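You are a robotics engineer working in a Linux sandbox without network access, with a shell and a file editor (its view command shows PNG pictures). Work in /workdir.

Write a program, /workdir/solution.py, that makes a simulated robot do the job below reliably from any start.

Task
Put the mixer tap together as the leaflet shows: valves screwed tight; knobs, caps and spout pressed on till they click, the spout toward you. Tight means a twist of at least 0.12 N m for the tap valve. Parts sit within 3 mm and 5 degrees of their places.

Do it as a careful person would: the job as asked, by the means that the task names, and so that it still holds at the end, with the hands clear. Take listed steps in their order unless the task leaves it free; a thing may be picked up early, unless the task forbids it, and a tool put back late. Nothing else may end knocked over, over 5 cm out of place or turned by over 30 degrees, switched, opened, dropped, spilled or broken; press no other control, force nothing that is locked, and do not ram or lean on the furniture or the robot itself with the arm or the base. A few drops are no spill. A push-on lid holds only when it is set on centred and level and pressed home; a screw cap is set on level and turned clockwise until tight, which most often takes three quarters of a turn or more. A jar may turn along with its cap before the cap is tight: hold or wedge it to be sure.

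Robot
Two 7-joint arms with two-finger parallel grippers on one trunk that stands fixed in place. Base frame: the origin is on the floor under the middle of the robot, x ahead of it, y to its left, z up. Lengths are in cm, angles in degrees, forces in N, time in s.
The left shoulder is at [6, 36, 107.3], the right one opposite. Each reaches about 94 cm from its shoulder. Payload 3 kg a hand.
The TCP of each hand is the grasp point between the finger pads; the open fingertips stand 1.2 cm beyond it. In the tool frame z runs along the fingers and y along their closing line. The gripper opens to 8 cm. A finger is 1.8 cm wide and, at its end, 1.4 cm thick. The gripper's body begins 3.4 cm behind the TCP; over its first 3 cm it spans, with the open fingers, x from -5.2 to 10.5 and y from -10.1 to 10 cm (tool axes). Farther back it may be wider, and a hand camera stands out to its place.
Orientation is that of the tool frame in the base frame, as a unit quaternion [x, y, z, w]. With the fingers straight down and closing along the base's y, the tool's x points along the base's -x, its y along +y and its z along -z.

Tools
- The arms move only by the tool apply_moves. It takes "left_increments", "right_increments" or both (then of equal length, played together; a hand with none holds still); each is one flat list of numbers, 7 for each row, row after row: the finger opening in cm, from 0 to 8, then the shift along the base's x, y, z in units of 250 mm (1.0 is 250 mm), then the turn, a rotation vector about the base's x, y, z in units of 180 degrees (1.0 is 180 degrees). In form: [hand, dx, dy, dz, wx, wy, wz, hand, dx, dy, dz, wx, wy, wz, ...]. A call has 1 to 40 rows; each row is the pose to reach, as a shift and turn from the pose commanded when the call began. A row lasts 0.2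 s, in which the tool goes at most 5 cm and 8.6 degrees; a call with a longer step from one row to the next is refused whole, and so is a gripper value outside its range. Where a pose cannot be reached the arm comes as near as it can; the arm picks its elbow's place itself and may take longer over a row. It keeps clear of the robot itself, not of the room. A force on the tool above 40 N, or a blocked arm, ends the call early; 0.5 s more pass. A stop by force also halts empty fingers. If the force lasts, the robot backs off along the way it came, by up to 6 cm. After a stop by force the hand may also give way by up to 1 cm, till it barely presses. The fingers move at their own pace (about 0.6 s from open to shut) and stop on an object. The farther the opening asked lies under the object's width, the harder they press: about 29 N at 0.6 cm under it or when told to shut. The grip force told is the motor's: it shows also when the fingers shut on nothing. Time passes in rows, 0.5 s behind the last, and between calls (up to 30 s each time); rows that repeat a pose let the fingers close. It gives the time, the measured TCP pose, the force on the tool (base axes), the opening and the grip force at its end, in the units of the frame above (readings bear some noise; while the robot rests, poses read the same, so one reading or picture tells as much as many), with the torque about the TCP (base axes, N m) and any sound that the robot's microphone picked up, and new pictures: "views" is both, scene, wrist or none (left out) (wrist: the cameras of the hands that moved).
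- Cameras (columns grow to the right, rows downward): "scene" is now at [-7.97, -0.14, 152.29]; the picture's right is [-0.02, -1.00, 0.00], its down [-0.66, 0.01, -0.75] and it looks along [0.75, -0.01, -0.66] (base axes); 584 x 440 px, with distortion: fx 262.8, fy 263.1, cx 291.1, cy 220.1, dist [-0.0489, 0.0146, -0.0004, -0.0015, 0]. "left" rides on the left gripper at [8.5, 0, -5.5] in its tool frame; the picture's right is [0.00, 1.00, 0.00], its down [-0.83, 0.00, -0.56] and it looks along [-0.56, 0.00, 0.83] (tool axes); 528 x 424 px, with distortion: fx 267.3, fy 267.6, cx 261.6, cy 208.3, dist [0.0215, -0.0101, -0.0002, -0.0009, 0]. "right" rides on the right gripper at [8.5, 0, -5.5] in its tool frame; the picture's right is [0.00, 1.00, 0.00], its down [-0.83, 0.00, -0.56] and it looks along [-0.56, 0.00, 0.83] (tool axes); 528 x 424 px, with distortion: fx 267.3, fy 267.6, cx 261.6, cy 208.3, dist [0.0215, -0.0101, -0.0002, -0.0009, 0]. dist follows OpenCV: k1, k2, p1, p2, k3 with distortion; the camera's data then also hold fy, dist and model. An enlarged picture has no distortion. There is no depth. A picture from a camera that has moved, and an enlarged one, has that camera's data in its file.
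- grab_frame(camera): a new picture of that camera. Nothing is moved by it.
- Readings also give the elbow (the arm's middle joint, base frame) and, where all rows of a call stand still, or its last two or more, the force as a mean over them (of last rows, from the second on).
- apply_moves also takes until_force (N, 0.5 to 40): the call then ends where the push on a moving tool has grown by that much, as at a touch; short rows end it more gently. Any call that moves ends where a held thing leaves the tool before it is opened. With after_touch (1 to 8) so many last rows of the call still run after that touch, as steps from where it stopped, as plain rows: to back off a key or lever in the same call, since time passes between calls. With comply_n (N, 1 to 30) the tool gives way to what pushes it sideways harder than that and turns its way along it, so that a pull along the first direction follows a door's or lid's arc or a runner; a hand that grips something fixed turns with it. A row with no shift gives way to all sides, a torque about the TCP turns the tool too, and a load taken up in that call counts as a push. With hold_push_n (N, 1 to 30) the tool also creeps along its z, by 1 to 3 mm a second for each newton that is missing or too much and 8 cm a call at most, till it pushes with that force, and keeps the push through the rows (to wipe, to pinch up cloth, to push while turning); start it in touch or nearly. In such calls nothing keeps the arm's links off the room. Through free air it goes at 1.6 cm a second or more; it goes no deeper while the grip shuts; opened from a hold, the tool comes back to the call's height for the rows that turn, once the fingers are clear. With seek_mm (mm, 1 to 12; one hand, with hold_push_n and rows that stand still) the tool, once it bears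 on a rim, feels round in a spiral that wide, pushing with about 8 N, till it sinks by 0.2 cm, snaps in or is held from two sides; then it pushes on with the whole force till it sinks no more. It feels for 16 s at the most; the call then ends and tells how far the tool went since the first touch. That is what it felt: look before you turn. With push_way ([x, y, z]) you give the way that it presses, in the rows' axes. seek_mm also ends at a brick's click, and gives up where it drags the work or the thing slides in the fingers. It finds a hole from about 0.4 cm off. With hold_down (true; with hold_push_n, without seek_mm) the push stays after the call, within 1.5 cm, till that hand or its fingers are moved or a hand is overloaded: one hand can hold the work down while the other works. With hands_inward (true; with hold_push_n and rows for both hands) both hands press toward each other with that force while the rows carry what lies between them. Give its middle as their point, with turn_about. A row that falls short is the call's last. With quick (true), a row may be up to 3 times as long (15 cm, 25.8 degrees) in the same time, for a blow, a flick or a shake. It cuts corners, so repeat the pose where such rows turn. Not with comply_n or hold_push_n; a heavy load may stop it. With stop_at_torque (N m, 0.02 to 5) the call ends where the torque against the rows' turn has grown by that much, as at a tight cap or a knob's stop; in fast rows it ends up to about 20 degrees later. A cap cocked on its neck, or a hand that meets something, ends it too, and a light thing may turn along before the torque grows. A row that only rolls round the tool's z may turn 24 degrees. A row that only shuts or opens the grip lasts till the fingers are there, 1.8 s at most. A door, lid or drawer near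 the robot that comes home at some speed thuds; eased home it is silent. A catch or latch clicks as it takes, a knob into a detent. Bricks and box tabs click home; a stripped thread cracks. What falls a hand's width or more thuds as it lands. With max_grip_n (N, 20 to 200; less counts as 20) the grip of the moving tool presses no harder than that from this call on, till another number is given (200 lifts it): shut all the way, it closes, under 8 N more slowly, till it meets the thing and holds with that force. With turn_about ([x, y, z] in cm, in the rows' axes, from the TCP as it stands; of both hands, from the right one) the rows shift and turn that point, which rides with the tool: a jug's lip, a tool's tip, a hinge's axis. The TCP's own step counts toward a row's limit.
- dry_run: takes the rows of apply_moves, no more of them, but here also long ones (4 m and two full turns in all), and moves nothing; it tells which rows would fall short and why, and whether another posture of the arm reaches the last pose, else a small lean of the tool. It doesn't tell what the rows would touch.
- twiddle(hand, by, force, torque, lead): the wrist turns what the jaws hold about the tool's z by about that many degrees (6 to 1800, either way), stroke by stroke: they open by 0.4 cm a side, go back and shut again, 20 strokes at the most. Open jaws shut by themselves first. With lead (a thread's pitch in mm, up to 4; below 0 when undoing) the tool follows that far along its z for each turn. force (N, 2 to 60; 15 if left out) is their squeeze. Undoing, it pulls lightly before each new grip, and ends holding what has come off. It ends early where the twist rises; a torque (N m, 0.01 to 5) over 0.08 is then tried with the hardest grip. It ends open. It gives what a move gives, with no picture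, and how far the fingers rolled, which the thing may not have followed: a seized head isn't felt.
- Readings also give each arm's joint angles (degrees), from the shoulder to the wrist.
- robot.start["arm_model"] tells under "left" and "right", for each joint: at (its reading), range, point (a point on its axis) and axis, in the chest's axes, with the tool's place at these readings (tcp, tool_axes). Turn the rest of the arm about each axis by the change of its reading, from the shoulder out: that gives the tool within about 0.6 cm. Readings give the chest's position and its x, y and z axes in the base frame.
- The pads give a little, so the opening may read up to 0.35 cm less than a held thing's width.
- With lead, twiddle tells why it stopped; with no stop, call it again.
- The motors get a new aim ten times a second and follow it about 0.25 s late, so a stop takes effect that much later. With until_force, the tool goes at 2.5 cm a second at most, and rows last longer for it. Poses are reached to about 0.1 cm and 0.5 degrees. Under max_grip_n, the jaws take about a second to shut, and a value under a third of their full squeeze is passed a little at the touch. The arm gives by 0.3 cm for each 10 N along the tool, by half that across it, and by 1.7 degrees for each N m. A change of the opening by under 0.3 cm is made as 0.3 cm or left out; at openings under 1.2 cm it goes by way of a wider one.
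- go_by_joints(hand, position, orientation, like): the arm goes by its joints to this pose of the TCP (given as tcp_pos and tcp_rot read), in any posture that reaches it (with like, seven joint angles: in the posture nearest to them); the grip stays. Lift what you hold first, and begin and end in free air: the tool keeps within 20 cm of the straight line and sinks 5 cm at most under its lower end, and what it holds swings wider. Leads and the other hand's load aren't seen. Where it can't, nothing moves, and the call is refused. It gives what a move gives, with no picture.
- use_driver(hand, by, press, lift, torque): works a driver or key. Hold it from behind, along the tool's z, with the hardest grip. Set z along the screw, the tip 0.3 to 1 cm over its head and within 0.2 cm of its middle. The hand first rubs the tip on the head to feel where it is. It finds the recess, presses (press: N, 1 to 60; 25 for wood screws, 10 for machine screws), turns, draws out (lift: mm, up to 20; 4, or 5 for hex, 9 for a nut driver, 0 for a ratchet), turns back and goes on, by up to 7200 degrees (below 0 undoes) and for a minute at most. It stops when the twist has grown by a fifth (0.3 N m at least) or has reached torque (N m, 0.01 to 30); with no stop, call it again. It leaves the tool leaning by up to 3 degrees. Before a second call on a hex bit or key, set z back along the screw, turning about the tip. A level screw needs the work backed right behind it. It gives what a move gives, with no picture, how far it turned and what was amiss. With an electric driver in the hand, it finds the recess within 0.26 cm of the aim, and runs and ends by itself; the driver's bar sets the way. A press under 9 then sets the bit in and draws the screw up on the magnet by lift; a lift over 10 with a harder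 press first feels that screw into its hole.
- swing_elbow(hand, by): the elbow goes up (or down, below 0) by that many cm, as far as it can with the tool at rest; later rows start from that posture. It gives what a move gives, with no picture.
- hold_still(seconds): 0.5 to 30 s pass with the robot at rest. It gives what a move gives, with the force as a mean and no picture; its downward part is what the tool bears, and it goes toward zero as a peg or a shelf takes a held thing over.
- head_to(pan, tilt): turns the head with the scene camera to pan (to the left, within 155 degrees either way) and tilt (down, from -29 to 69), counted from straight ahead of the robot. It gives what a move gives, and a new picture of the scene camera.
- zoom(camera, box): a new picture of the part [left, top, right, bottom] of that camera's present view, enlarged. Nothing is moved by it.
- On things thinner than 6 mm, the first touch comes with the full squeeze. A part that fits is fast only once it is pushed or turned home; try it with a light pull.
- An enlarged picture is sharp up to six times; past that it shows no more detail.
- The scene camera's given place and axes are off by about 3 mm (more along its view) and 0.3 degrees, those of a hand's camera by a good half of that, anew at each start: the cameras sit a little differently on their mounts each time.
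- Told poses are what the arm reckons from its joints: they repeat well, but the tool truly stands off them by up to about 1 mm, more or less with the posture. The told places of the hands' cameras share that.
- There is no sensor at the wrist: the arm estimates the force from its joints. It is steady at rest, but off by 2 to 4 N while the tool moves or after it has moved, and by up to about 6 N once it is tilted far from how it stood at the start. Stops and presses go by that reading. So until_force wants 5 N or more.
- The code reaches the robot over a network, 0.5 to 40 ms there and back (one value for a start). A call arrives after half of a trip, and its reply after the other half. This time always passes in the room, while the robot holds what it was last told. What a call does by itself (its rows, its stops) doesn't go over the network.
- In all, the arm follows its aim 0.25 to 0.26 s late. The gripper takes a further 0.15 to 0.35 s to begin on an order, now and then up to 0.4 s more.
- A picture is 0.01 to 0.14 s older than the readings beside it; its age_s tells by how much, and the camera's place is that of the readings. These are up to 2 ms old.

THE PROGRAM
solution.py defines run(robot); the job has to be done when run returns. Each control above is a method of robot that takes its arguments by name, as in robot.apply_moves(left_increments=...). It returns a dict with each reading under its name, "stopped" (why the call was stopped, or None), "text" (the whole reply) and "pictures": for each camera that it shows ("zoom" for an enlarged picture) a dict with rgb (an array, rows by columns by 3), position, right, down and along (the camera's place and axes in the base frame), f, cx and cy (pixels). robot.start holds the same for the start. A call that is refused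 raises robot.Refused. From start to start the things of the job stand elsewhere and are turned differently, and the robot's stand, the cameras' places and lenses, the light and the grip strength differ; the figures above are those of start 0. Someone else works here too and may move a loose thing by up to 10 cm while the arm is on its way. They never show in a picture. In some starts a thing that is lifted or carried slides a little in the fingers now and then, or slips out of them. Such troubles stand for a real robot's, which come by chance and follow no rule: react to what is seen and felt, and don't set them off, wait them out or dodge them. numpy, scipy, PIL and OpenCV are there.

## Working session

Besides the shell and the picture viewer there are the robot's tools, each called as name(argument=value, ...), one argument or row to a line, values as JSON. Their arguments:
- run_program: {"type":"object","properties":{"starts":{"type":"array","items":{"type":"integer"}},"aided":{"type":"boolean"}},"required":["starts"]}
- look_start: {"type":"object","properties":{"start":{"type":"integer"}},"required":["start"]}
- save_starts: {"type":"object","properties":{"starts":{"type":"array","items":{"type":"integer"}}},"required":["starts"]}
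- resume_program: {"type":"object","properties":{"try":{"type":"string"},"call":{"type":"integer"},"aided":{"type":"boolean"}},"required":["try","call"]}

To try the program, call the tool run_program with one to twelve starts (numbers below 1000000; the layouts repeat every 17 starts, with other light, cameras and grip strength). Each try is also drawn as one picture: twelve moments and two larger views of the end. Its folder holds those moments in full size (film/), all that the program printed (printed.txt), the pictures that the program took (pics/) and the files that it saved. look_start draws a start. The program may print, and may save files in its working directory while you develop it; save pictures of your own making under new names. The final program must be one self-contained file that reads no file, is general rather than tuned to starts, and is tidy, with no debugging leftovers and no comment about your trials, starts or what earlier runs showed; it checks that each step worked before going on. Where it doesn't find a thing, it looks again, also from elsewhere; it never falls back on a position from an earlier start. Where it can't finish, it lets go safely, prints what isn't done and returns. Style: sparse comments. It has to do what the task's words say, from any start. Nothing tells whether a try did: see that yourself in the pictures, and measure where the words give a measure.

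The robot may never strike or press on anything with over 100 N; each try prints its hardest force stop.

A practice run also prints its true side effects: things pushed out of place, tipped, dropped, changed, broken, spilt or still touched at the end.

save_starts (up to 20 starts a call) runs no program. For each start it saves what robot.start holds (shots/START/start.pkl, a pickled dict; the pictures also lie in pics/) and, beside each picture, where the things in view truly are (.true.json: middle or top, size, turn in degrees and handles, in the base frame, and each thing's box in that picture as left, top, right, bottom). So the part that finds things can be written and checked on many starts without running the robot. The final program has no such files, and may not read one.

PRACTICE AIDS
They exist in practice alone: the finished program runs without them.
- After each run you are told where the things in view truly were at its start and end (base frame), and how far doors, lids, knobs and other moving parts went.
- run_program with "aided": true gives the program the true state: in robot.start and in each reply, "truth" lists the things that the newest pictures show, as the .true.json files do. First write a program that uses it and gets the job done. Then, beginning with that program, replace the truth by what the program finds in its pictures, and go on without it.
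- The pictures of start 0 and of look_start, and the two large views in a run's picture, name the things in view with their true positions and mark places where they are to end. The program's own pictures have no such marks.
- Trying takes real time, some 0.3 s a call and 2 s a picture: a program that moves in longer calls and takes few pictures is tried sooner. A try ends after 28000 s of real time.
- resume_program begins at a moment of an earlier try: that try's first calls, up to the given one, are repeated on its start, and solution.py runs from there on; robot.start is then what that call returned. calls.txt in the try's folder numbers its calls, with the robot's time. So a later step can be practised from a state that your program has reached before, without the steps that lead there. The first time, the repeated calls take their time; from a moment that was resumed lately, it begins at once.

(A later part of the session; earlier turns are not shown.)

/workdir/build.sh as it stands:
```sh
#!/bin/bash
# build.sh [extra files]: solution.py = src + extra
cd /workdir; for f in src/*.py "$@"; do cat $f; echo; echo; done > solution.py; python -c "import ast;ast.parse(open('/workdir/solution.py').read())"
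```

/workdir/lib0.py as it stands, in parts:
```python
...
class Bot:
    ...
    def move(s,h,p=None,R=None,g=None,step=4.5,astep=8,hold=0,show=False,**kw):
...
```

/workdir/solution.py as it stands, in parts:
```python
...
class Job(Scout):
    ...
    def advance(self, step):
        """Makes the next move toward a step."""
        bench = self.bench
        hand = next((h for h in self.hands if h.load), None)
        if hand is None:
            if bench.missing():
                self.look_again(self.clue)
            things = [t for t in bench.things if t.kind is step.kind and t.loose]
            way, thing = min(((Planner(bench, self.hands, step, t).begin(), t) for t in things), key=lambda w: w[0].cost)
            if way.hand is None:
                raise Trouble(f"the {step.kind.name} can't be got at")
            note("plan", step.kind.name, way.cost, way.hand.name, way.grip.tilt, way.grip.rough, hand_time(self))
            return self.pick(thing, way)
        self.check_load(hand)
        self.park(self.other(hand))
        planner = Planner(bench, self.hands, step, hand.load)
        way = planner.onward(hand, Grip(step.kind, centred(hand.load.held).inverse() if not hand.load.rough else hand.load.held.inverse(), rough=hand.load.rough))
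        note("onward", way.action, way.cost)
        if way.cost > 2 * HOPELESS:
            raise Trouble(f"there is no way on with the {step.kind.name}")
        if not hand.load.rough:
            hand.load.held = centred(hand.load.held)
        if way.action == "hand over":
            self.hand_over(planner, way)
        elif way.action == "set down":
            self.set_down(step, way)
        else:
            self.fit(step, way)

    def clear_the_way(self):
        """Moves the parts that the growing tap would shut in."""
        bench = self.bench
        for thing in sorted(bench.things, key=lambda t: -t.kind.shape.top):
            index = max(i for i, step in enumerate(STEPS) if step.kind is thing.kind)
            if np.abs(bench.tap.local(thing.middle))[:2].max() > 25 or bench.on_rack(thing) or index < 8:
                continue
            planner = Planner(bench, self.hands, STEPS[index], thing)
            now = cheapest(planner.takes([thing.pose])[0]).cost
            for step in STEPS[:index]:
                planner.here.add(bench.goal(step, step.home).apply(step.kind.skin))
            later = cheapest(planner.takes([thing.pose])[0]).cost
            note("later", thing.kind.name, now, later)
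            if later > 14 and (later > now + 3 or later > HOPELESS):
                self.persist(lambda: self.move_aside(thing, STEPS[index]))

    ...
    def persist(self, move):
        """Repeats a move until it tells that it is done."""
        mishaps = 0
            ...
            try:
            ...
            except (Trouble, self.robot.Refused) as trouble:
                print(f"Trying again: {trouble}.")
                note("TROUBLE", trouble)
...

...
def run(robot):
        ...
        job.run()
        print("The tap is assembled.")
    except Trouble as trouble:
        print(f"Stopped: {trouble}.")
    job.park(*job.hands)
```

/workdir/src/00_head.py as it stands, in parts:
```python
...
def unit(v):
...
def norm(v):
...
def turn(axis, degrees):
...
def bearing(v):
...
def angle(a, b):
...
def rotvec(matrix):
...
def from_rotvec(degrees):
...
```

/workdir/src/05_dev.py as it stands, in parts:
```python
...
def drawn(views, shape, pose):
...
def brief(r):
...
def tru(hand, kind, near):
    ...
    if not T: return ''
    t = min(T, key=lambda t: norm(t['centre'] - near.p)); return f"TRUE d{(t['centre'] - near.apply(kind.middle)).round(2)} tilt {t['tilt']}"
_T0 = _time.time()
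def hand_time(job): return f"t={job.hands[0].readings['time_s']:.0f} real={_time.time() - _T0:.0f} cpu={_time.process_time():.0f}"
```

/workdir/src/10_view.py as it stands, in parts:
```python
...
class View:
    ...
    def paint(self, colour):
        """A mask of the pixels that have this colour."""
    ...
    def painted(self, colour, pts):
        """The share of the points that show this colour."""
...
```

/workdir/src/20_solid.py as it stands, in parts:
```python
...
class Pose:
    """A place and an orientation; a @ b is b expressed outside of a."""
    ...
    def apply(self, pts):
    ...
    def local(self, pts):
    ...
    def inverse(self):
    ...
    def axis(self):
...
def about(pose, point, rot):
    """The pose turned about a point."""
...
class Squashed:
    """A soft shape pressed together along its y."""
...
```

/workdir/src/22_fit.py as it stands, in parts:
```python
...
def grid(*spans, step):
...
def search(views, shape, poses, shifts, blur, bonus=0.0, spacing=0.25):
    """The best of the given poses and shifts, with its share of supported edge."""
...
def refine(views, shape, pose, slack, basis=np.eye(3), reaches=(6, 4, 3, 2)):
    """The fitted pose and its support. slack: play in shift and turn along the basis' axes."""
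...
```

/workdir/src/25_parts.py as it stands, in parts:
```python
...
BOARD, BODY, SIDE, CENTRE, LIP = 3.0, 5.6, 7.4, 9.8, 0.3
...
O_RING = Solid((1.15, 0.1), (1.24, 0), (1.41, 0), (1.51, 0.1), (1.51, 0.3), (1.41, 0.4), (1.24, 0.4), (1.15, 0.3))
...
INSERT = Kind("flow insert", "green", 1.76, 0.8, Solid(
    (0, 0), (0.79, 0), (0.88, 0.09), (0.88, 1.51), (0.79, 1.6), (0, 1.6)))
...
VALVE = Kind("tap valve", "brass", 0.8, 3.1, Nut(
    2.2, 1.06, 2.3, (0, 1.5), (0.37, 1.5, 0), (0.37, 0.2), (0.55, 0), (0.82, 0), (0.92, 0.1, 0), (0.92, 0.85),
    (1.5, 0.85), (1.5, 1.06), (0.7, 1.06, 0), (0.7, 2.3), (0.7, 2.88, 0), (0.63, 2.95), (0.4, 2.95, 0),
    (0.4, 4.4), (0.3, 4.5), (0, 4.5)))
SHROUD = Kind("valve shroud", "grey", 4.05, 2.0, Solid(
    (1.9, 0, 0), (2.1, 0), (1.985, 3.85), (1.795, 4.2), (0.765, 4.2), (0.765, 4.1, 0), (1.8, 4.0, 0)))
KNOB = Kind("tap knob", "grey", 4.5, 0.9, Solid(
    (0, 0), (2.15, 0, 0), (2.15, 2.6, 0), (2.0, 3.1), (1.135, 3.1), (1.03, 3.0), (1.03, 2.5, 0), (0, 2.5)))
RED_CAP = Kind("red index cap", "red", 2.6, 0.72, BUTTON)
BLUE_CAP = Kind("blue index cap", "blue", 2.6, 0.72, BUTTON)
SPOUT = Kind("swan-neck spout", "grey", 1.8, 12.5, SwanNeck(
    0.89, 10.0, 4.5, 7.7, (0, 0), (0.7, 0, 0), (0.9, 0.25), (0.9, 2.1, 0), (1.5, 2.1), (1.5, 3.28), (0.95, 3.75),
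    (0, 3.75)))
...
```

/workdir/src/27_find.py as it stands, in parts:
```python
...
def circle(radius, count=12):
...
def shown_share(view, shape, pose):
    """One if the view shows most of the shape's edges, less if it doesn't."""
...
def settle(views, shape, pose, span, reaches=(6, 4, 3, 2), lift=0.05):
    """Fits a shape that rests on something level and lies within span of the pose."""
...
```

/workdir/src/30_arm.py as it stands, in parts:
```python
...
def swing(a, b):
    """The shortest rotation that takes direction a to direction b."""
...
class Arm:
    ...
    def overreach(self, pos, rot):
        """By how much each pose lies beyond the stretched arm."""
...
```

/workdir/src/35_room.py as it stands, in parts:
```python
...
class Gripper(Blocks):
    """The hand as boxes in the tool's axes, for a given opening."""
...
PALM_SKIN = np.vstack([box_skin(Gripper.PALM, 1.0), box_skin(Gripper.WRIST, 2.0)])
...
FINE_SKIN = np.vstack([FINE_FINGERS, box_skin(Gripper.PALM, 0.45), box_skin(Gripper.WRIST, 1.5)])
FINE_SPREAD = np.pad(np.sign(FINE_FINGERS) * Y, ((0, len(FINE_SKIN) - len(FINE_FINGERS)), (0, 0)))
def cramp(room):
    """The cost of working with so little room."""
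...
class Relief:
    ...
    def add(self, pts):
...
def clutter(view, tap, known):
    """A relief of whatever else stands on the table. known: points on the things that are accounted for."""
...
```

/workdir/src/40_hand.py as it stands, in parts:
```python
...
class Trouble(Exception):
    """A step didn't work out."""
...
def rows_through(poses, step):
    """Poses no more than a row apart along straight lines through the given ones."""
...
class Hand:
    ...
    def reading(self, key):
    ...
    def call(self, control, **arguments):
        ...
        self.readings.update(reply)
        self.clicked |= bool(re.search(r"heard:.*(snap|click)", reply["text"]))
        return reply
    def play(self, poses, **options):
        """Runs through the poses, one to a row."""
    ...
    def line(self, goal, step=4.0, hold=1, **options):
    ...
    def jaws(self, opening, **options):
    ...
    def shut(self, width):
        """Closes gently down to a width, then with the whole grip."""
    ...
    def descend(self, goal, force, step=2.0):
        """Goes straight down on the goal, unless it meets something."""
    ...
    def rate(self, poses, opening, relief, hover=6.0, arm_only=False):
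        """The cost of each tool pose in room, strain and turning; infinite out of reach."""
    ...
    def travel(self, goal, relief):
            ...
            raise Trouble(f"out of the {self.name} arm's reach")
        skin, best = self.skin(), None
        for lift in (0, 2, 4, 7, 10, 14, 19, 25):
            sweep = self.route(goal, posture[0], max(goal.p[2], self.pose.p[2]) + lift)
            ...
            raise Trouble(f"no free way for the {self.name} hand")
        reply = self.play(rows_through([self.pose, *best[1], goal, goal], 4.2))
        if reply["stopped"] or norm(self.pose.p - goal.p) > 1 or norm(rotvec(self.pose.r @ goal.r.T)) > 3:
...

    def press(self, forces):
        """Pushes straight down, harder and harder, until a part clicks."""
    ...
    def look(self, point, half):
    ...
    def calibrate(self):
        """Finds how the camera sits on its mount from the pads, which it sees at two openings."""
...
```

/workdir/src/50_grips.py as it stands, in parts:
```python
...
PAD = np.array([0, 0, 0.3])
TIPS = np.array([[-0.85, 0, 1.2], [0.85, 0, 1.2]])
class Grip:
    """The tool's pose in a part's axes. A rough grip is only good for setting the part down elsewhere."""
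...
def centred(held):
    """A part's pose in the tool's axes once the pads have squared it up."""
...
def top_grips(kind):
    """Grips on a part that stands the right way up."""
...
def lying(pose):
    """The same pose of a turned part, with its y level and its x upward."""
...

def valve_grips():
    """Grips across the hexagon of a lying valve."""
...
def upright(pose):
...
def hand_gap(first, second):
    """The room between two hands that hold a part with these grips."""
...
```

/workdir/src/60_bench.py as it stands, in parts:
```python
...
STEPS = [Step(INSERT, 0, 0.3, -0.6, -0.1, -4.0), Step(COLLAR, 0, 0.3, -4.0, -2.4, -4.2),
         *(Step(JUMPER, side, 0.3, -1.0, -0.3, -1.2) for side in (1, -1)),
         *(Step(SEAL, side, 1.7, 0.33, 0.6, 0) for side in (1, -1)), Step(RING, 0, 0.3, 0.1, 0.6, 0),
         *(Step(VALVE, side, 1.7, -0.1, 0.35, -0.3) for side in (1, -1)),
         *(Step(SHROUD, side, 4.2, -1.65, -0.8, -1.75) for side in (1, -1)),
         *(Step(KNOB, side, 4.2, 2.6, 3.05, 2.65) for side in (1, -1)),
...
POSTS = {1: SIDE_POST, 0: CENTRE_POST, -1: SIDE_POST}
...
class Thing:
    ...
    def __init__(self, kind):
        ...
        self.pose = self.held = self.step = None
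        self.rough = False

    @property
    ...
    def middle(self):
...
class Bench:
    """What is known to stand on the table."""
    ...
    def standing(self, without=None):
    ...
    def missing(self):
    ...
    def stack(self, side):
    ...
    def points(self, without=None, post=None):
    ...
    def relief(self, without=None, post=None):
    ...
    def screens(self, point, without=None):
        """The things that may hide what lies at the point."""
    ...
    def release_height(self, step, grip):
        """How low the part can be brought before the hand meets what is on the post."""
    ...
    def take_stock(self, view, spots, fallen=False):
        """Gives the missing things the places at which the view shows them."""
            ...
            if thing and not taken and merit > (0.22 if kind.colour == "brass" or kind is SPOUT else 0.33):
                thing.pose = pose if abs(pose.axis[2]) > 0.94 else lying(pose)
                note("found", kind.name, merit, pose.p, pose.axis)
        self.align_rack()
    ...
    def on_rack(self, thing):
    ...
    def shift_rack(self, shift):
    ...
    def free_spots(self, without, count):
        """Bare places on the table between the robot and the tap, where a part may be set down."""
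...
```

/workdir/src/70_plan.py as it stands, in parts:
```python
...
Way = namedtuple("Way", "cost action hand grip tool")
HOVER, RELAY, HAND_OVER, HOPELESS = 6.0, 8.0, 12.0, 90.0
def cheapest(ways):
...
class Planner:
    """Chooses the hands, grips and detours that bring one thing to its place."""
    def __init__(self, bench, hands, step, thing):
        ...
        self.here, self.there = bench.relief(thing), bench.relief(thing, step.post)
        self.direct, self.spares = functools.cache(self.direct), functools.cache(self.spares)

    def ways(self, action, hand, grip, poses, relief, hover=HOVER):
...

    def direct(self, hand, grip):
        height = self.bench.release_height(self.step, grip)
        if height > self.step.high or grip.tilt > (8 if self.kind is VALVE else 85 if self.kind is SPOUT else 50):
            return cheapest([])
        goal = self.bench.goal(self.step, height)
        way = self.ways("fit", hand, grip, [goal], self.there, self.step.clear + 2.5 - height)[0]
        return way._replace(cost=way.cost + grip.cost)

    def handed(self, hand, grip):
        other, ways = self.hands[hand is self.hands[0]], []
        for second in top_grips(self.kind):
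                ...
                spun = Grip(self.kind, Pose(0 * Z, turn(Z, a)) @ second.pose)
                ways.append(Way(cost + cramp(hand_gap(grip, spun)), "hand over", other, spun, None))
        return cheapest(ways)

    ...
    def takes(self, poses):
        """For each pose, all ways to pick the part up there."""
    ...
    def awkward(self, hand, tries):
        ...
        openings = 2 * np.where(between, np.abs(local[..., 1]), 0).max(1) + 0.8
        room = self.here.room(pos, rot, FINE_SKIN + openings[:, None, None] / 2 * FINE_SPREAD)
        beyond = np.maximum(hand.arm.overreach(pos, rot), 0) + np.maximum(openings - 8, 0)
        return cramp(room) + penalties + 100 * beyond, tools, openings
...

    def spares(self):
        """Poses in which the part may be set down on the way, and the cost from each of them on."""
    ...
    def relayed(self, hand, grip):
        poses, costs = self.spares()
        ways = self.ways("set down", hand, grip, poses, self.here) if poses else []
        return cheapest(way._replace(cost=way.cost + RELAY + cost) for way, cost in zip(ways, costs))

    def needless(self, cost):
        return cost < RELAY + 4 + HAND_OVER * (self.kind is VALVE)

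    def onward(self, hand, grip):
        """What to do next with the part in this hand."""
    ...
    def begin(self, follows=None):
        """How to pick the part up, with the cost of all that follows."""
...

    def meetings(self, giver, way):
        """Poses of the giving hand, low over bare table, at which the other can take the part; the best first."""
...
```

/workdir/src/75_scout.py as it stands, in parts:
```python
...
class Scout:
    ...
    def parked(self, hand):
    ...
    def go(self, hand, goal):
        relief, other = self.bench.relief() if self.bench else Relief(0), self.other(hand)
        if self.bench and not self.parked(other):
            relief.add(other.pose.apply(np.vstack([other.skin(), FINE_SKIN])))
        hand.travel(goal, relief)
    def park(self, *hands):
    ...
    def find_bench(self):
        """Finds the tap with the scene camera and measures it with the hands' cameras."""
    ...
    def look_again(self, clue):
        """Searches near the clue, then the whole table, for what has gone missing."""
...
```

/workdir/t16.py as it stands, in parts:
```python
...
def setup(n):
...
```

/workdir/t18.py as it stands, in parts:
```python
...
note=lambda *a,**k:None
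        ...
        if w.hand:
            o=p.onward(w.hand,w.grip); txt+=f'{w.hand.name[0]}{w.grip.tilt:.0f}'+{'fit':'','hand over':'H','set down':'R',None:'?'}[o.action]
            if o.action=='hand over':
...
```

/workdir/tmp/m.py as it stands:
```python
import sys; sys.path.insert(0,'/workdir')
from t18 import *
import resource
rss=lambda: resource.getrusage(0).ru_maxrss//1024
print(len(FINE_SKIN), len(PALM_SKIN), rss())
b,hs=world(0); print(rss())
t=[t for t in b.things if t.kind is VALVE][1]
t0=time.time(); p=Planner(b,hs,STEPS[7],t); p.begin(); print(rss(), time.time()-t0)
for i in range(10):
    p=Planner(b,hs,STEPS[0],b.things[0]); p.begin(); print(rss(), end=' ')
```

View /workdir/tmp/a.png

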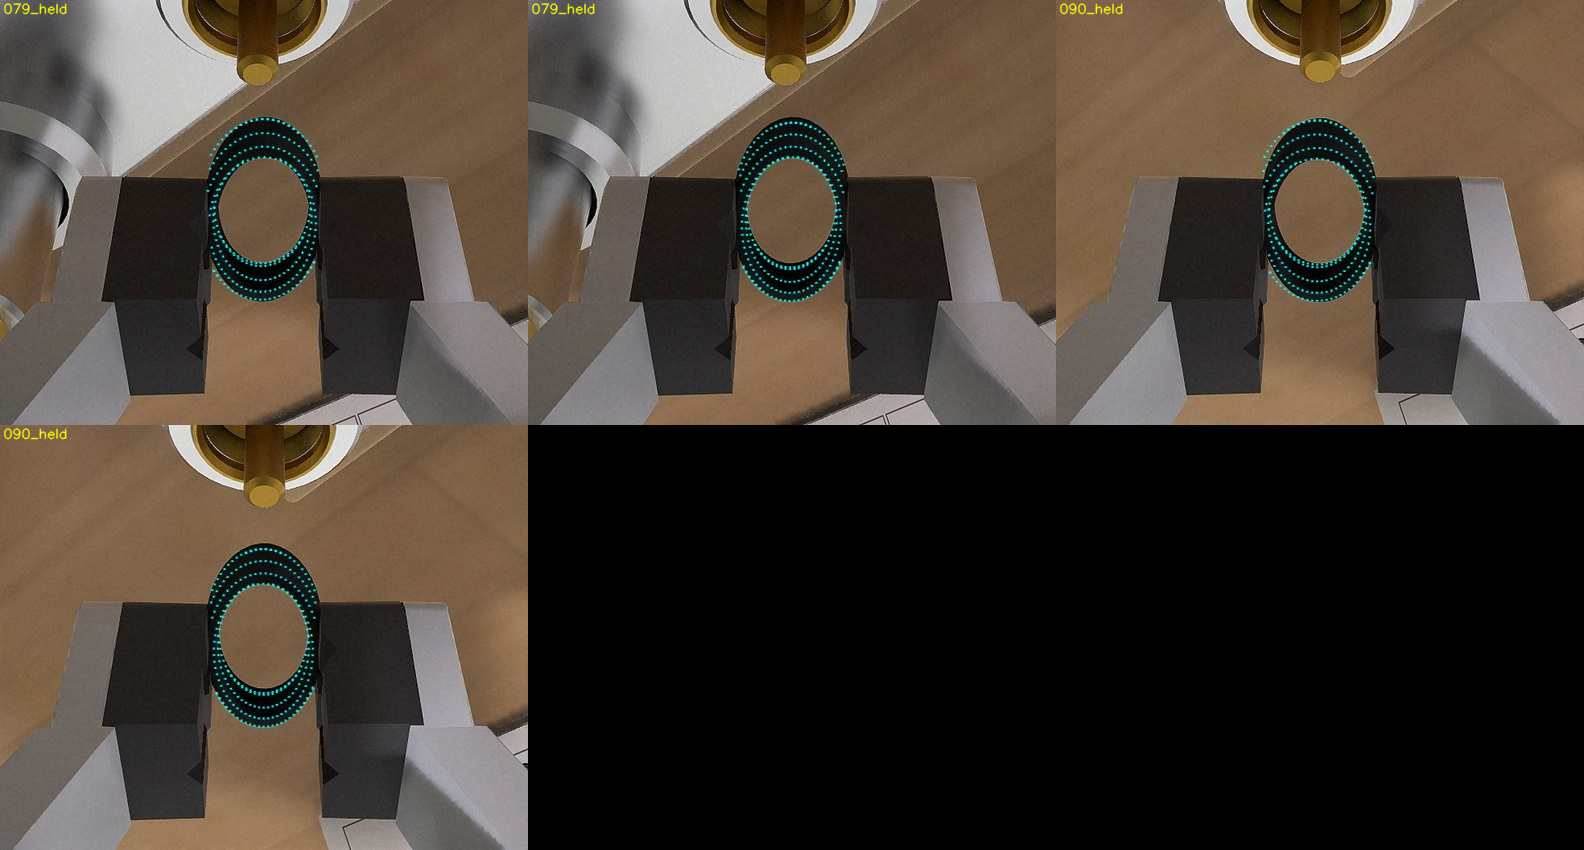

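```bash
cd /workdir && cat > ed.py <<'EOF'
def sub(f, a, b):
    f = f if '/' in f else [g for g in __import__('glob').glob(f'/workdir/src/{f}*')][0]
    s = open(f).read()
    assert s.count(a) == 1, (f, s.count(a), a)
    open(f, 'w').write(s.replace(a, b))
def between(f, a, b, new):
    f = f if '/' in f else [g for g in __import__('glob').glob(f'/workdir/src/{f}*')][0]
    s = open(f).read(); i = s.index(a); j = s.index(b, i + 1) if b else len(s)
    open(f, 'w').write(s[:i] + new + s[j:])
EOF
python - <<'EOF'
from ed import *
# planner: no reference cycles, hand gap, set-down lift
sub('70', '''        self.direct, self.spares = functools.cache(self.direct), functools.cache(self.spares)
''', '''        self.fits = {}
''')
between('70', '    def direct(self', '    def handed', '''    def direct(self, hand, grip):
        if (hand, grip) not in self.fits:
            height, way = self.bench.release_height(self.step, grip), cheapest([])
            if height <= self.step.high and grip.tilt <= {VALVE: 8, SPOUT: 85}.get(self.kind, 50):
                goal = self.bench.goal(self.step, height)
                way = self.ways("fit", hand, grip, [goal], self.there, self.step.clear + 2.5 - height)[0]
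            self.fits[hand, grip] = way._replace(cost=way.cost + grip.cost)
        return self.fits[hand, grip]

''')
sub('70', '''                ways.append(Way(cost + cramp(hand_gap(grip, spun)), "hand over", other, spun, None))
''', '''                gap = hand_gap(grip, spun)
                if gap > 0.1:
                    ways.append(Way(cost + cramp(gap), "hand over", other, spun, None))
''')
sub('70', '''    def spares(self):''', '''    @functools.cached_property
    def spares(self):''')
sub('70', '''        poses, costs = self.spares()
        ways = self.ways("set down", hand, grip, poses, self.here) if poses else []
''', '''        poses, costs = self.spares
        if not poses:
            return cheapest([])
        lowest = (poses[0] @ grip.pose).apply(Gripper(grip.wide).skin()[:-len(PALM_SKIN)])[:, 2].min()
        lift = max(0, self.bench.table + 0.03 - lowest) * Z
        ways = self.ways("set down", hand, grip, [pose + lift for pose in poses], self.here)
''')
sub('70', '''    def meetings(self''', '''    def astride(self, middle, direction):
        """The best way to have the open jaws on either side of a ring, closing along a direction."""
        ways = []
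        for hand, grip in itertools.product(self.hands, top_grips(self.kind)):
            offsets = np.array([0, 15, -15, 30, -30] * 2)
            tools = [Pose(middle, turn(Z, bearing(direction) + a)) @ grip.pose for a in offsets + np.repeat([90, -90], 5)]
            cost = hand.rate(tools, grip.wide, self.there) + np.abs(offsets) / 5 + grip.cost
            ways.append(Way(cost.min(), "nudge", hand, grip, tools[cost.argmin()]))
        return cheapest(ways)

    def meetings(self''')
sub('70', '''        room = self.here.room(pos, rot, FINE_SKIN + openings[:, None, None] / 2 * FINE_SPREAD)
''', '''        room = np.concatenate([self.here.room(pos[k], rot[k], FINE_SKIN + openings[k, None, None] / 2 * FINE_SPREAD)
                               for k in np.array_split(np.arange(len(pos)), len(pos) // 30)])
''')

# hand: posture, retracing
sub('40', '''        self.clicked |= bool(''', '''        if reply["stopped"] and "as was asked" not in reply["stopped"] or "heard" in reply["text"]: note("event", self.name, control, reply["stopped"], brief(reply), self.pose.p, self.opening)
        self.clicked |= bool(''')
sub('40', '''        skin, best = self.skin(), None
''', '''        if abs(self.reading("joint angles")[2]) > 20:
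            q0 = self.reading("joint angles")
            self.call("swing_elbow", hand=self.name, by=25)
            note("elbow", q0, self.reading("joint angles"))
        skin, best = self.skin(), None
''')
between('40', '        reply = self.play(rows_through([self.pose, *best', '    def press', '''        rows = rows_through([self.pose, self.pose, *best[1], goal, goal], 4.2)
        reply = self.play(rows)
        if reply["stopped"] or not self.at(goal, 1):
            note("travel", brief(reply), self.pose.p - goal.p, self.reading("joint angles"))
            if not (self.load and reply["stopped"]):
                last = np.argmin([norm(row.p - self.pose.p) + norm(row.r - self.pose.r) * 20 for row in rows])
                self.play(rows_through([self.pose, *rows[last::-1]], 4.2))
            raise Trouble(f"the {self.name} hand didn't get there")

    def at(self, goal, within):
        return norm(self.pose.p - goal.p) < within and norm(rotvec(self.pose.r @ goal.r.T)) < 3

''')
sub('75', '''        if self.bench and not self.parked(other):
''', '''        relief.heights = np.maximum(relief.heights, relief.table + 4)
        if self.bench and not self.parked(other):
''')
sub('60', '''        self.rough = False
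''', '''        self.rough = self.sighted = False
''')
sub('60', '''                thing.pose = pose if abs(pose.axis[2]) > 0.94 else lying(pose)
''', '''                thing.pose, thing.sighted = resting(pose), False
''')
sub('50', '''def valve_grips():''', '''def resting(pose):
    return pose if abs(pose.axis[2]) > 0.94 else lying(pose)


def valve_grips():''')
sub('05', '''def hand_time(job): return f"t=''', '''import resource as _res
def hand_time(job): return f"q={[int(h.reading('joint angles')[2]) for h in job.hands]} mb={_res.getrusage(0).ru_maxrss//1024} t=''')
sub('05', "(t['centre'] - near.apply(kind.middle)).round(2)", "(t['centre'] - near.apply(kind.middle if kind is not SPOUT else [4.35, 0, 7.8])).round(2)")
EOF
cat > src/80_job.py <<'EOF'
# ---------------------------------------------------------------- handling parts

def held_shape(kind):
    return Squashed(kind.shape, 0.48) if kind.soft else kind.shape


class Handler(Scout):
    """Picks parts up, sets them down and passes them from hand to hand."""

    def __init__(self, robot):
        super().__init__(robot)
        self.clue = None
        self.failed_meetings = []

    def holder(self):
        return next((hand for hand in self.hands if hand.load), None)

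    def lose(self, thing, why):
        """Marks a thing as missing, to be looked for near where it was."""
        for hand in self.hands:
            if hand.load is thing:
                hand.load, thing.pose = None, hand.pose @ thing.held
        self.clue = thing.middle
        thing.pose = thing.held = thing.step = None
        raise Trouble(f"the {thing.kind.name} {why}")

    def check_load(self, hand):
        if hand.load and hand.opening < 0.25:
            self.lose(hand.load, "slipped out of the hand")

    def sight(self, hand, thing):
        """Measures where a loose thing lies, from just above it."""
        kind, bench = thing.kind, self.bench
        if kind is SPOUT:
            view = hand.look(thing.pose.apply([2, 0, 7]), 10)
        else:
            view = hand.look(thing.middle, max(kind.shape.radius, kind.shape.top / 2) + 1.5)
        view.screens += bench.screens(thing.middle, thing)
        support, pose = settle([view], kind.shape, thing.pose, 1.1)
        if kind is SPOUT:
            support, pose = refine([view], kind.shape, pose, [0.3, 0.3, 0.05, 3, 3, 5])
        note("sight", kind.name, support, pose.p, pose.p - thing.pose.p, pose.axis, tru(hand, kind, pose), pics=drawn([view], kind.shape, pose))
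        if support < 0.27:
            self.lose(thing, "is no longer where it was")
        if bench.on_rack(thing):
            bench.shift_rack((pose.p - thing.pose.p) * [1, 1, 0])
        thing.pose, thing.sighted = resting(pose), True

    def sight_neighbours(self, hand, thing):
        bench = self.bench
        near = [t for t in bench.standing(thing) if t.loose and not t.sighted and not bench.on_rack(t)
                and norm(t.middle - thing.middle) < 11]
        view = hand.look(thing.middle, 13) if near else None
        for other in near:
            view.screens = [(hand.pose, Gripper(hand.opening))] + bench.screens(other.middle, other)
            if shown_share(view, other.kind.shape, other.pose) > 0.8:
                support, pose = settle([view], other.kind.shape, other.pose, 0.7, (4, 3, 2))
                note("neighbour", other.kind.name, support, pose.p - other.pose.p, tru(hand, other.kind, pose), pics=drawn([view], other.kind.shape, pose))
                if support > 0.35:
                    other.pose, other.sighted = resting(pose), True

    def room_for(self, hand, thing, tool):
        pos, rot = tool.p[None], tool.r[None]
        if hand.arm.overreach(pos, rot)[0] > 0.3:
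            return -1.0
        return self.bench.relief(thing).room(pos, rot, FINE_SKIN + hand.grip / 2 * FINE_SPREAD)[0]

    def pick(self, thing, way):
        """Picks the thing up, unless a close look calls for a new plan."""
        hand, kind, grip, planned, known = way.hand, thing.kind, way.grip, thing.pose, thing.sighted
        self.park(self.other(hand))
        hand.grip = min(grip.wide, 8.0)
        expected = self.room_for(hand, thing, way.tool)
        self.go(hand, way.tool + HOVER * Z)
        self.sight(hand, thing)
        if expected < 1.5:
            self.sight_neighbours(hand, thing)
        tool = thing.pose @ planned.inverse() @ way.tool
        room = self.room_for(hand, thing, tool)
        if room < min(0.1 if known else 0.5, expected):
            note("replan", room, expected)
            return
        hand.line(tool + 4 * Z, hold=0)
        hand.descend(tool, 12)
        note("down", hand.pose.p - tool.p, room, hand.reading("wrist_force"))
        if not hand.at(tool, 0.3):
            raise Trouble(f"the hand didn't get down to the {kind.name}")
        hand.shut(grip.width)
        note("grip", hand.opening, grip.width, hand.reading("grip_force"))
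        least, most = (0.9, 3.1) if kind.soft else (1.6, 5) if grip.rough else (grip.width - 0.55, grip.width + 0.5)
        if not max(least, 0.25) < hand.opening < most:
            hand.jaws(grip.wide)
            raise Trouble(f"the jaws didn't close on the {kind.name}")
        held = hand.pose.inverse() @ thing.pose
        thing.held, thing.rough, hand.load = held if grip.rough else centred(held), grip.rough, thing
        if kind is SPOUT:
            self.draw_spout(hand, thing.pose)
        else:
            hand.line(hand.pose + 3 * Z, step=1.5)
        self.check_load(hand)

    def draw_spout(self, hand, pose):
        """The spout leans in its socket and jams unless it is set straight first."""
        straight = from_rotvec(0.85 * rotvec(swing(pose.axis, Z)))
        hand.line(about(hand.pose, pose.apply(1.05 * Z), straight))
        hand.line(hand.pose + 2.6 * Z, step=0.3)
        hand.line(hand.pose + 2 * Z, step=1)

    def study(self, hand):
        """Measures how the part sits in the hand, and gives its pose."""
        self.check_load(hand)
        thing = hand.load
        kind, shape, pose = thing.kind, held_shape(thing.kind), hand.pose @ thing.held
        if kind is SPOUT:
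            view = hand.look(pose.apply(3.5 * Z), 5)
        else:
            view = hand.look(pose.apply(kind.middle), max(shape.radius, shape.top / 2) + 1)
        axes, reaches = hand.pose.r, (12, 8, 6, 4, 3, 2)
        poses = [about(pose, pose.p, turn(pose.axis, a)) for a in (range(0, 60, 10) if kind is VALVE else (0,))]
        _, near = search([view], shape, poses, grid(0.6 if kind.soft else 0.15, 0, 0, step=0.03) @ axes.T, 0.03)
        support, near = refine([view], shape, near, [0.1, 0.05, 0.02, 1, 1, 3], axes, reaches)
        pad = hand.pose.apply(PAD)
        poses = [about(near, pad, turn(axes[:, 1], a)) for a in range(-24, 25, 4)]
        _, far = search([view], shape, poses, grid(0.8, 0, 0.8, step=0.05) @ axes.T, 0.04)
        better, far = refine([view], shape, far, [0.3, 0.05, 0.3, 1, 5, 3], axes, reaches)
        i = hand.pose.inverse()
        note("held", kind.name, hand.opening, thing.held.p, support, (i @ near).p, (i @ near).axis, better, (i @ far).p, (i @ far).axis, tru(hand, kind, near), "x", axes[:, 0], pics=drawn([view], shape, near) + drawn([view], shape, far))
        slid = better > max(0.3, (1.1 if norm(far.p - near.p) > 0.25 else 1.4) * support)
        if slid and not kind.soft:
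            note("slid", far.p - pose.p)
            pose = far
        elif support > 0.15:
            pose = near
        thing.held = hand.pose.inverse() @ pose
        return pose

    def let_go(self, hand):
        thing = hand.load
        for opening in (2.2, 2.8, 3.7) if thing.kind.soft else (hand.opening + 0.4, hand.opening + 1.2):
            hand.jaws(opening)
        thing.pose, thing.held, thing.sighted, hand.load = hand.pose @ thing.held, None, False, None

    def set_down(self, way):
        hand, thing = way.hand, way.hand.load
        planned = way.tool @ thing.held
        self.go(hand, way.tool + 3 * Z)
        pose = hand.pose @ thing.held if thing.rough else self.study(hand)
        tool = about(hand.pose, pose.p, swing(pose.axis, planned.axis)) + (planned.p - pose.p)
        hand.descend(tool + 0.08 * Z, 8, 0.7)
        self.check_load(hand)
        self.let_go(hand)
        thing.pose = planned + (self.bench.table - planned.apply(thing.kind.skin)[:, 2].min()) * Z * upright(planned)
        hand.line(hand.pose + 4 * Z)

    def hand_over(self, planner, way):
        taker, giver = way.hand, self.other(way.hand)
        thing, kind = giver.load, giver.load.kind
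        meeting = next((m for m in planner.meetings(giver, way)
                        if all(norm(m.p - f.p) > 9 or norm(m.r - f.r) > 0.6 for f in self.failed_meetings)), None)
        if meeting is None:
            self.failed_meetings.clear()
            raise Trouble("the hands can't meet")
        note("meet", meeting.p, meeting.axis, meeting.r[:, 0])
        self.failed_meetings.append(meeting)
        self.go(giver, meeting)
        self.study(giver)
        pose = giver.pose @ centred(thing.held)
        taker.grip = min(way.grip.wide, 8.0)
        tool = pose @ way.grip.pose
        self.go(taker, tool + -12 * tool.axis)
        try:
            pose = self.take(taker, giver, way.grip, pose)
        except Trouble:
            taker.jaws(way.grip.wide)
            taker.line(tool + -12 * tool.axis)
            raise
        self.failed_meetings.pop()
        thing.held, taker.load, giver.load = centred(taker.pose.inverse() @ pose), thing, None
        giver.jaws(giver.opening + 1.6)
        giver.line(giver.pose + -9 * giver.pose.axis)
        self.park(giver)

    def take(self, taker, giver, grip, pose):
        """Closes one hand on the part that the other offers; gives the part's pose."""
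        kind, tool = giver.load.kind, pose @ grip.pose
        taker.line(tool + -4 * tool.axis)
        self.check_load(giver)
        view = taker.look(pose.apply(kind.middle), 3.5)
        view.screens.append((giver.pose, Gripper(giver.opening)))
        offered = giver.pose @ giver.load.held
        _, seen = search([view], kind.shape, [offered], grid(0.4, 0.4, 0.4, step=0.05), 0.04)
        support, seen = refine([view], kind.shape, seen, [0.15, 0.15, 0.15, 1, 1, 1])
        note("offer", support, seen.p - offered.p, seen.axis - offered.axis, pics=drawn([view], kind.shape, seen))
        if support > 0.2:
            pose = seen @ offered.inverse() @ pose
        tool = pose @ grip.pose
        taker.line(tool + -2.5 * tool.axis, hold=0)
        taker.line(tool, step=1.5, until_force=10)
        if not taker.at(tool, 0.3):
            raise Trouble("the hands didn't meet")
        taker.shut(grip.width)
        note("took", taker.opening, taker.reading("wrist_force"), giver.reading("wrist_force"))
        if abs(taker.opening - grip.width + 0.1) > 0.35:
            raise Trouble(f"the other hand didn't get hold of the {kind.name}")
        return pose
EOF
cat > src/85_fitter.py <<'EOF'
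# ---------------------------------------------------------------- work at the tap

class Fitter(Handler):
    """Puts parts on their posts, makes them fast and checks them."""

    def mark(self, hand, step, screens):
        """The middle of the step's post at its shoulder, as this hand's camera finds it."""
        post = self.bench.post(step.post)
        tall = [t for t in self.bench.stack(step.post) if t.kind in (VALVE, SHROUD, KNOB)]
        shape, pose = (tall[-1].kind.shape, tall[-1].pose) if tall else (POSTS[step.post], post)
        view = hand.look(pose.apply(shape.top * Z), 2.8)
        view.screens += screens + [(t.pose, t.kind.shape) for t in self.bench.stack(step.post) if t.pose is not pose]
        _, found = search([view], shape, [pose], grid(0.3, 0.3, 0, step=0.03), 0.03)
        support, found = refine([view], shape, found, [1, 1, 0.03, 0, 0, 0])
        note("mark", support, found.p - pose.p, pics=drawn([view], shape, found))
        return np.array([*(found if support > 0.25 else pose).p[:2], post.p[2]])

    def lower(self, hand, step, tool, facing):
        """Brings the held part down on its post, and gives the post's middle."""
        thing = hand.load
        planned = tool @ thing.held
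        self.go(hand, tool + (self.bench.post(step.post).p[2] + step.clear + 2.2 - planned.p[2]) * Z)
        for aside in (0, 0, 0.12, -0.12):
            pose = self.study(hand)
            if angle(pose.axis, Z) > 12:
                raise Trouble(f"the {thing.kind.name} has turned in the hand")
            foot = self.mark(hand, step, [(pose, held_shape(thing.kind))])
            rot = facing @ thing.held.r.T if thing.kind is SPOUT else swing(pose.axis, Z) @ hand.pose.r
            level = Pose(foot - rot @ thing.held.p + aside * unit(np.cross(rot[:, 1], Z)), rot)
            depth = self.bench.release_height(step, Grip(thing.kind, thing.held.inverse()))
            hand.line(level + (step.clear + 0.6) * Z, step=2)
            for _ in range(2):
                reply = hand.descend(level + depth * Z, 8, 0.4)
                self.check_load(hand)
                note("in", brief(reply), hand.pose.p - level.p, depth, hand.reading("wrist_force"), tru(hand, thing.kind, hand.pose @ thing.held))
                if hand.pose.p[2] - level.p[2] < step.high:
                    return foot
                if hand.reading("wrist_force")[2] > 5:
                    break
            hand.line(level + (step.clear + 2.2) * Z, step=2)
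        raise Trouble(f"the {thing.kind.name} doesn't go on")

    def fit(self, step, way):
        hand, thing, kind = way.hand, way.hand.load, step.kind
        hand.clicked = False
        foot = self.lower(hand, step, way.tool, self.bench.goal(step, 0).r)
        if kind in (KNOB, SPOUT) and not hand.press() and not self.holds_fast(hand):
            hand.line(hand.pose + 3 * Z, step=1)
            raise Trouble(f"the {kind.name} didn't click")
        self.let_go(hand)
        thing.step, tool = step, hand.pose
        for _ in range(3):
            fast = True
            if kind is VALVE:
                fast = self.screw(hand, foot)
            elif kind in (RED_CAP, BLUE_CAP):
                fast = hand.clicked or self.push_home(hand, foot + (step.home + kind.shape.top) * Z)
            hand.line(Pose([*hand.pose.p[:2], tool.p[2] + 7], hand.pose.r), step=2.5)
            if not self.inspect(hand, thing, step, foot):
                self.lose(thing, "isn't on its post")
            note("seated", True, self.seated(thing, step, foot), fast)
            if fast and self.seated(thing, step, foot):
                return
            if kind.shape is O_RING:
                hand = self.nudge(thing, step, foot)
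            elif kind not in (RED_CAP, BLUE_CAP):
                break
        if kind is VALVE and fast:
            self.unscrew(hand, thing, foot)
        if not (kind in (KNOB, SPOUT, RED_CAP, BLUE_CAP) and fast):
            thing.step = None
            raise Trouble(f"the {kind.name} doesn't sit right")

    def holds_fast(self, hand):
        """Tries the held part with a light pull."""
        start = hand.pose
        hand.line(start + 0.9 * Z, step=0.2, until_force=8)
        fast = hand.reading("wrist_force")[2] < -5 and hand.pose.p[2] < start.p[2] + 0.8
        note("pull", fast, hand.pose.p - start.p, hand.reading("wrist_force"))
        return fast

    def inspect(self, hand, thing, step, foot):
        """Measures a part on its post; tells whether it shows there."""
        kind = thing.kind
        pose = Pose(foot + step.home * Z, self.bench.goal(step, 0).r)
        view = hand.look(pose.apply(kind.middle), 10 if kind is SPOUT else 3.6)
        view.screens += [(t.pose, t.kind.shape) for t in self.bench.stack(step.post) if t is not thing and t.kind is KNOB]
        if step.home < 1 and kind is not SHROUD:
            view.screens.append((Pose(foot), POSTS[step.post]))
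        if kind is INSERT:
            _, high = search([view], kind.shape, [pose + 4 * Z], grid(0.1, 0.1, 1.0, step=0.05), 0.03)
            stuck = view.painted("green", high.apply(circle(0.6) + kind.shape.top * Z)) > 0.9 and high.p[2] > foot[2] - 0.6
            thing.pose = high if stuck else pose
            note("green", view.painted("green", foot + LIP * Z + circle(0.5)), stuck, tru(hand, kind, thing.pose), pics=[(view,)])
            return stuck or view.painted("green", foot + LIP * Z + circle(0.5)) > 0.2
        span = 0.45 if kind.shape is O_RING else 0.09
        poses = [pose @ Pose(0 * Z, turn(Z, a)) for a in (range(0, 60, 10) if kind is VALVE else (0,))]
        shifts = grid(span, span, 0.09, step=0.045) if kind.shape is O_RING else grid(span, span, 0.6, step=0.045) + 0.3 * Z
        _, pose = search([view], kind.shape, poses, shifts, 0.03)
        slack = [0.3, 0.3, 0.1, 4, 4, 0] if kind.shape is O_RING else [0.05, 0.05, 0.5, 4, 4, 10]
        support, thing.pose = refine([view], kind.shape, pose, slack)
        note("after", kind.name, support, thing.pose.p - foot, thing.pose.axis, tru(hand, kind, thing.pose), pics=drawn([view], kind.shape, thing.pose))
        return support > 0.22

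    def seated(self, thing, step, foot):
        miss = thing.pose.p - foot - step.home * Z
        return miss[2] < 0.2 and norm(miss[:2]) < 0.22 and angle(thing.pose.axis, Z) < 4

    def nudge(self, thing, step, foot):
        """Centres a ring that rides on the post's lip; gives the hand that did it."""
        offset = thing.pose.p - foot - 1.5 * thing.pose.axis
        way = Planner(self.bench, self.hands, step, thing).astride(foot + 0.08 * Z, offset)
        note("nudge", offset, way.cost)
        if way.cost > HOPELESS:
            raise Trouble(f"the {thing.kind.name} can't be centred")
        hand = way.hand
        self.park(self.other(hand))
        hand.grip = way.grip.wide
        self.go(hand, way.tool + 5 * Z)
        hand.descend(way.tool, 8, 1)
        for opening in (3.5, 3.0, way.grip.wide):
            hand.jaws(opening)
        return hand

    def push_home(self, hand, top):
        """Presses on the top of a part with the shut fingertips; tells whether it clicked."""
        rot = hand.pose.r
        tips = TIPS @ rot.T
        edge = tips.mean(0) if np.ptp(tips[:, 2]) < 0.1 else 0.3 * tips.mean(0) + 0.7 * tips[tips[:, 2].argmin()]
        touch = Pose(top - [*edge[:2], tips[:, 2].min()], rot)
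        hand.line(Pose([*hand.pose.p[:2], touch.p[2] + 1.2], rot), step=1.5)
        hand.jaws(0)
        hand.line(touch + 1.2 * Z)
        hand.descend(touch + -0.2 * Z, 8, 0.4)
        hand.press()
        hand.grip = 4.0
        return hand.clicked

    def take_hexagon(self, hand, foot):
        hand.jaws(3.5)
        hand.descend(Pose(foot + 2.6 * Z, swing(hand.pose.axis, -Z) @ hand.pose.r), 8, 1)

    def screw(self, hand, foot):
        """Turns the valve by its hexagon; tells whether it came tight."""
        self.take_hexagon(hand, foot)
        for _ in range(3):
            reply = hand.call("twiddle", hand=hand.name, by=900, force=15, torque=0.2, lead=1.5)
            hand.grip = min(hand.opening, 8.0)
            note("twiddle", brief(reply), hand.pose.p - foot, hand.opening)
            if "rose to the torque" in reply["text"]:
                return True
        return False

    def unscrew(self, hand, thing, foot):
        self.take_hexagon(hand, foot)
        reply = hand.call("twiddle", hand=hand.name, by=-1200, force=25, lead=-1.5)
        note("undo", brief(reply), hand.pose.p - foot, hand.opening)
        hand.jaws(3.5)
        hand.line(hand.pose + 7 * Z, step=2.5)
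        self.inspect(hand, thing, thing.step, foot)
EOF
cat > src/90_job.py <<'EOF'
# ---------------------------------------------------------------- the job

class Job(Fitter):
    def held_grip(self, thing):
        if not thing.rough:
            thing.held = centred(thing.held)
        return Grip(thing.kind, thing.held.inverse(), rough=thing.rough)

    def advance(self, step):
        """Makes the next move toward a step; tells when the step is done."""
        bench, hand = self.bench, self.holder()
        if hand is None:
            if bench.missing():
                self.look_again(self.clue)
            things = [t for t in bench.things if t.kind is step.kind and t.loose]
            way, thing = min(((Planner(bench, self.hands, step, t).begin(), t) for t in things), key=lambda w: w[0].cost)
            note("plan", step.kind.name, way.cost, way.hand and (way.hand.name, way.grip.tilt, way.grip.rough), hand_time(self))
            if way.cost < 60 or not self.make_room(thing):
                if way.hand is None:
                    raise Trouble(f"the {step.kind.name} can't be got at")
                self.pick(thing, way)
            return False
        self.check_load(hand)
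        self.park(self.other(hand))
        planner = Planner(bench, self.hands, step, hand.load)
        way = planner.onward(hand, self.held_grip(hand.load))
        note("onward", way.action, way.cost)
        if way.cost > 2 * HOPELESS:
            raise Trouble(f"there is no way on with the {step.kind.name}")
        if way.action == "hand over":
            self.hand_over(planner, way)
        elif way.action == "fit":
            self.fit(step, way)
        elif step.kind is SPOUT:
            self.lower(hand, step._replace(low=-1.5), way.tool, (way.tool @ hand.load.held).r)
            self.let_go(hand)
            hand.line(hand.pose + 4 * Z)
        else:
            self.set_down(way)
        return self.done(step)

    def done(self, step):
        return any(t.step is step for t in self.bench.things)

    def planner(self, thing):
        return Planner(self.bench, self.hands, [s for s in STEPS if s.kind is thing.kind][-1], thing)

    def clear_the_way(self):
        """Moves the parts that the growing tap would shut in."""
        bench = self.bench
        for thing in sorted(bench.things, key=lambda t: -t.kind.shape.top):
            if thing.pose is None or np.abs(bench.tap.local(thing.middle))[:2].max() > 25 or bench.on_rack(thing):
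                continue
            planner = self.planner(thing)
            now = cheapest(planner.takes([thing.pose])[0]).cost
            for step in STEPS[:STEPS.index(planner.step)]:
                planner.here.add(bench.goal(step, step.home).apply(step.kind.skin))
            later = cheapest(planner.takes([thing.pose])[0]).cost
            if later > 14 and (later > now + 3 or later > HOPELESS) and STEPS.index(planner.step) > 7:
                note("later", thing.kind.name, now, later)
                self.persist(lambda: self.move_aside(thing))

    def make_room(self, thing):
        """Moves a neighbour of a thing that is hard to get at; tells whether there was one to move."""
        bench = self.bench
        near = [t for t in bench.standing(thing) if t.loose and not bench.on_rack(t) and norm(t.middle - thing.middle) < 9]
        for other in sorted(near, key=lambda t: norm(t.middle - thing.middle)):
            planner = self.planner(other)
            if planner.begin([planner.relayed]).cost < 45:
                self.persist(lambda: self.move_aside(other))
                return True
        return False

    def move_aside(self, thing):
        """Makes the next move toward having the thing on a free spot; tells when there is no more to do."""
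        hand = self.holder()
        if hand is None and self.bench.missing():
            self.look_again(self.clue)
            return True
        planner = self.planner(thing)
        if hand is None:
            way = planner.begin([planner.relayed])
            note("aside", thing.kind.name, way.cost)
            return way.hand is None or self.pick(thing, way)
        way = planner.relayed(hand, self.held_grip(thing))
        if way.cost > 2 * HOPELESS:
            raise Trouble(f"there is no place for the {thing.kind.name}")
        self.set_down(way)
        return True

    def recover(self):
        """Lifts the hands clear after a mishap."""
        for hand in self.hands:
            try:
                self.check_load(hand)
            except Trouble as trouble:
                print(f"Trying again: {trouble}.")
            if hand.pose.p[2] < self.bench.table + 18 and not self.other(hand).load:
                hand.line(hand.pose + 5 * Z, step=2)

    def persist(self, move):
        """Repeats a move until it tells that it is done."""
        mishaps = 0
        for _ in range(30):
            try:
                if move():
                    return
            except (Trouble, self.robot.Refused) as trouble:
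                mishaps += 1
                note("TROUBLE", trouble)
                if mishaps > 5:
                    raise
                print(f"Trying again: {trouble}.")
                self.recover()
        raise Trouble("a step takes too many moves")

    def assemble(self):
        for hand in self.hands:
            hand.calibrate()
            hand.grip = 8.0
        self.park(*self.hands)
        self.find_bench()
        self.clear_the_way()
        for step in STEPS:
            self.persist(lambda: self.advance(step))

    def withdraw(self):
        """Sets down what a hand still holds, and takes the hands away."""
        hand = self.holder()
        if hand:
            self.recover()
        if hand and hand.load:
            spot = self.bench.free_spots(hand.load, 1)[0]
            lowest = hand.pose.apply(hand.skin())[:, 2].min()
            tool = Pose([*spot[:2], hand.pose.p[2] - lowest + self.bench.table], hand.pose.r)
            self.go(hand, tool + HOVER * Z)
            hand.descend(tool + 0.1 * Z, 8, 0.7)
            self.let_go(hand)
            hand.line(hand.pose + HOVER * Z)
        self.park(*self.hands)


def run(robot):
    job = Job(robot)
    for stage in (job.assemble, job.withdraw):
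        try:
            stage()
        except (Trouble, robot.Refused) as trouble:
            print(f"Stopped: {trouble}.")
    left = [step.kind.name for step in STEPS if not (job.bench and job.done(step))]
    print("Not fitted: " + ", ".join(left) + "." if left else "The tap is assembled.")
EOF
python - <<'EOF'
import sys; sys.path.insert(0,'/workdir')
from ed import *
between('40', '    def press(self', '    def look', '''    def press(self):
        """Pushes straight down, harder and harder; tells whether a part clicked."""
        for force in (18, 26, 30):
            if not self.clicked:
                reply = self.line(self.pose, hold=11, hold_push_n=force, push_way=[0, 0, -1], comply_n=4)
                note("press", force, brief(reply), self.pose.p, self.reading("wrist_force"))
        return self.clicked

''')
EOF
sed -i 's/if k==.plan.: last=l; bad=.*/if k=="plan": last=l; bad=float((re.search(r" (\\d+\\.\\d+) ",l) or [0,99])[1])>25/; s/,.nudge.) :/,"nudge","pull","later") or k=="event" and "snap" not in l and "rose to" not in l:/' an.py; ./build.sh; python tmp/m.py; python t18.py 6
```

```text
6064 1406 84
501
501 5.968779802322388
501 501 501 501 501 501 501 501 501 501 6 inse:1l6 coll:11r6 jump:0l0 jump:1l6 seal:11r0R seal:3r0 ring:8r6 valv:15r90H60 valv:24l120H60 shro:0l0 shro:12r34 knob:0l0 knob:1l6 cap:2l12 cap:0r0 spou:10r8R 40
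```

```bash
cd /workdir && cat > tmp/m2.py <<'EOF'
import sys; sys.path.insert(0,'/workdir')
from t16 import *
import resource, tracemalloc
note=lambda *a,**k:None
d,T,v,tap=setup(int(sys.argv[1])); print(v.rgb.shape, len(d['scene']))
tracemalloc.start()
def m(s): print(s,[x//2**20 for x in tracemalloc.get_traced_memory()], round(time.time()-t0,1)); tracemalloc.reset_peak()
t0=time.time(); b=Bench(tap); v.paint('wood'); m('paint')
clutter(v,tap,b.points()); m('clutter')
b.take_stock(v,b.spots); m('stock'); print(list(v.cache), [t.kind.name for t in b.missing()])
EOF
python tmp/m2.py 1; grep -c zoom runs/027_start1/calls.txt; head -60 runs/027_start1/calls.txt | awk '{print $4}' | uniq -c | tr '\n' ' '
```

```text
(905, 1581, 3) 6
paint [66, 247] 1.0
clutter [82, 349] 3.7
stock [164, 347] 25.9
[('log', 1.0), 'wood', 'grey', 'red', 'blue', 'green', 'brass', 'black', 'white', ('log', 2.0), ('log', 1.5), ('field', 1.5), ('field', 1), 'root', ('log', 2.5), ('field', 2.5)] []
91
      2 apply_moves       2 zoom       2 apply_moves       1 zoom       2 apply_moves       2 zoom       2 apply_moves       1 zoom       2 apply_moves       1 head_to       9 zoom       1 apply_moves       1 zoom       1 apply_moves       1 zoom       2 apply_moves       1 zoom       2 apply_moves       1 zoom       1 apply_moves       1 zoom       3 apply_moves       1 zoom       6 apply_moves       2 zoom       5 apply_moves       1 zoom       1 apply_moves       1 zoom       2 apply_moves 
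```

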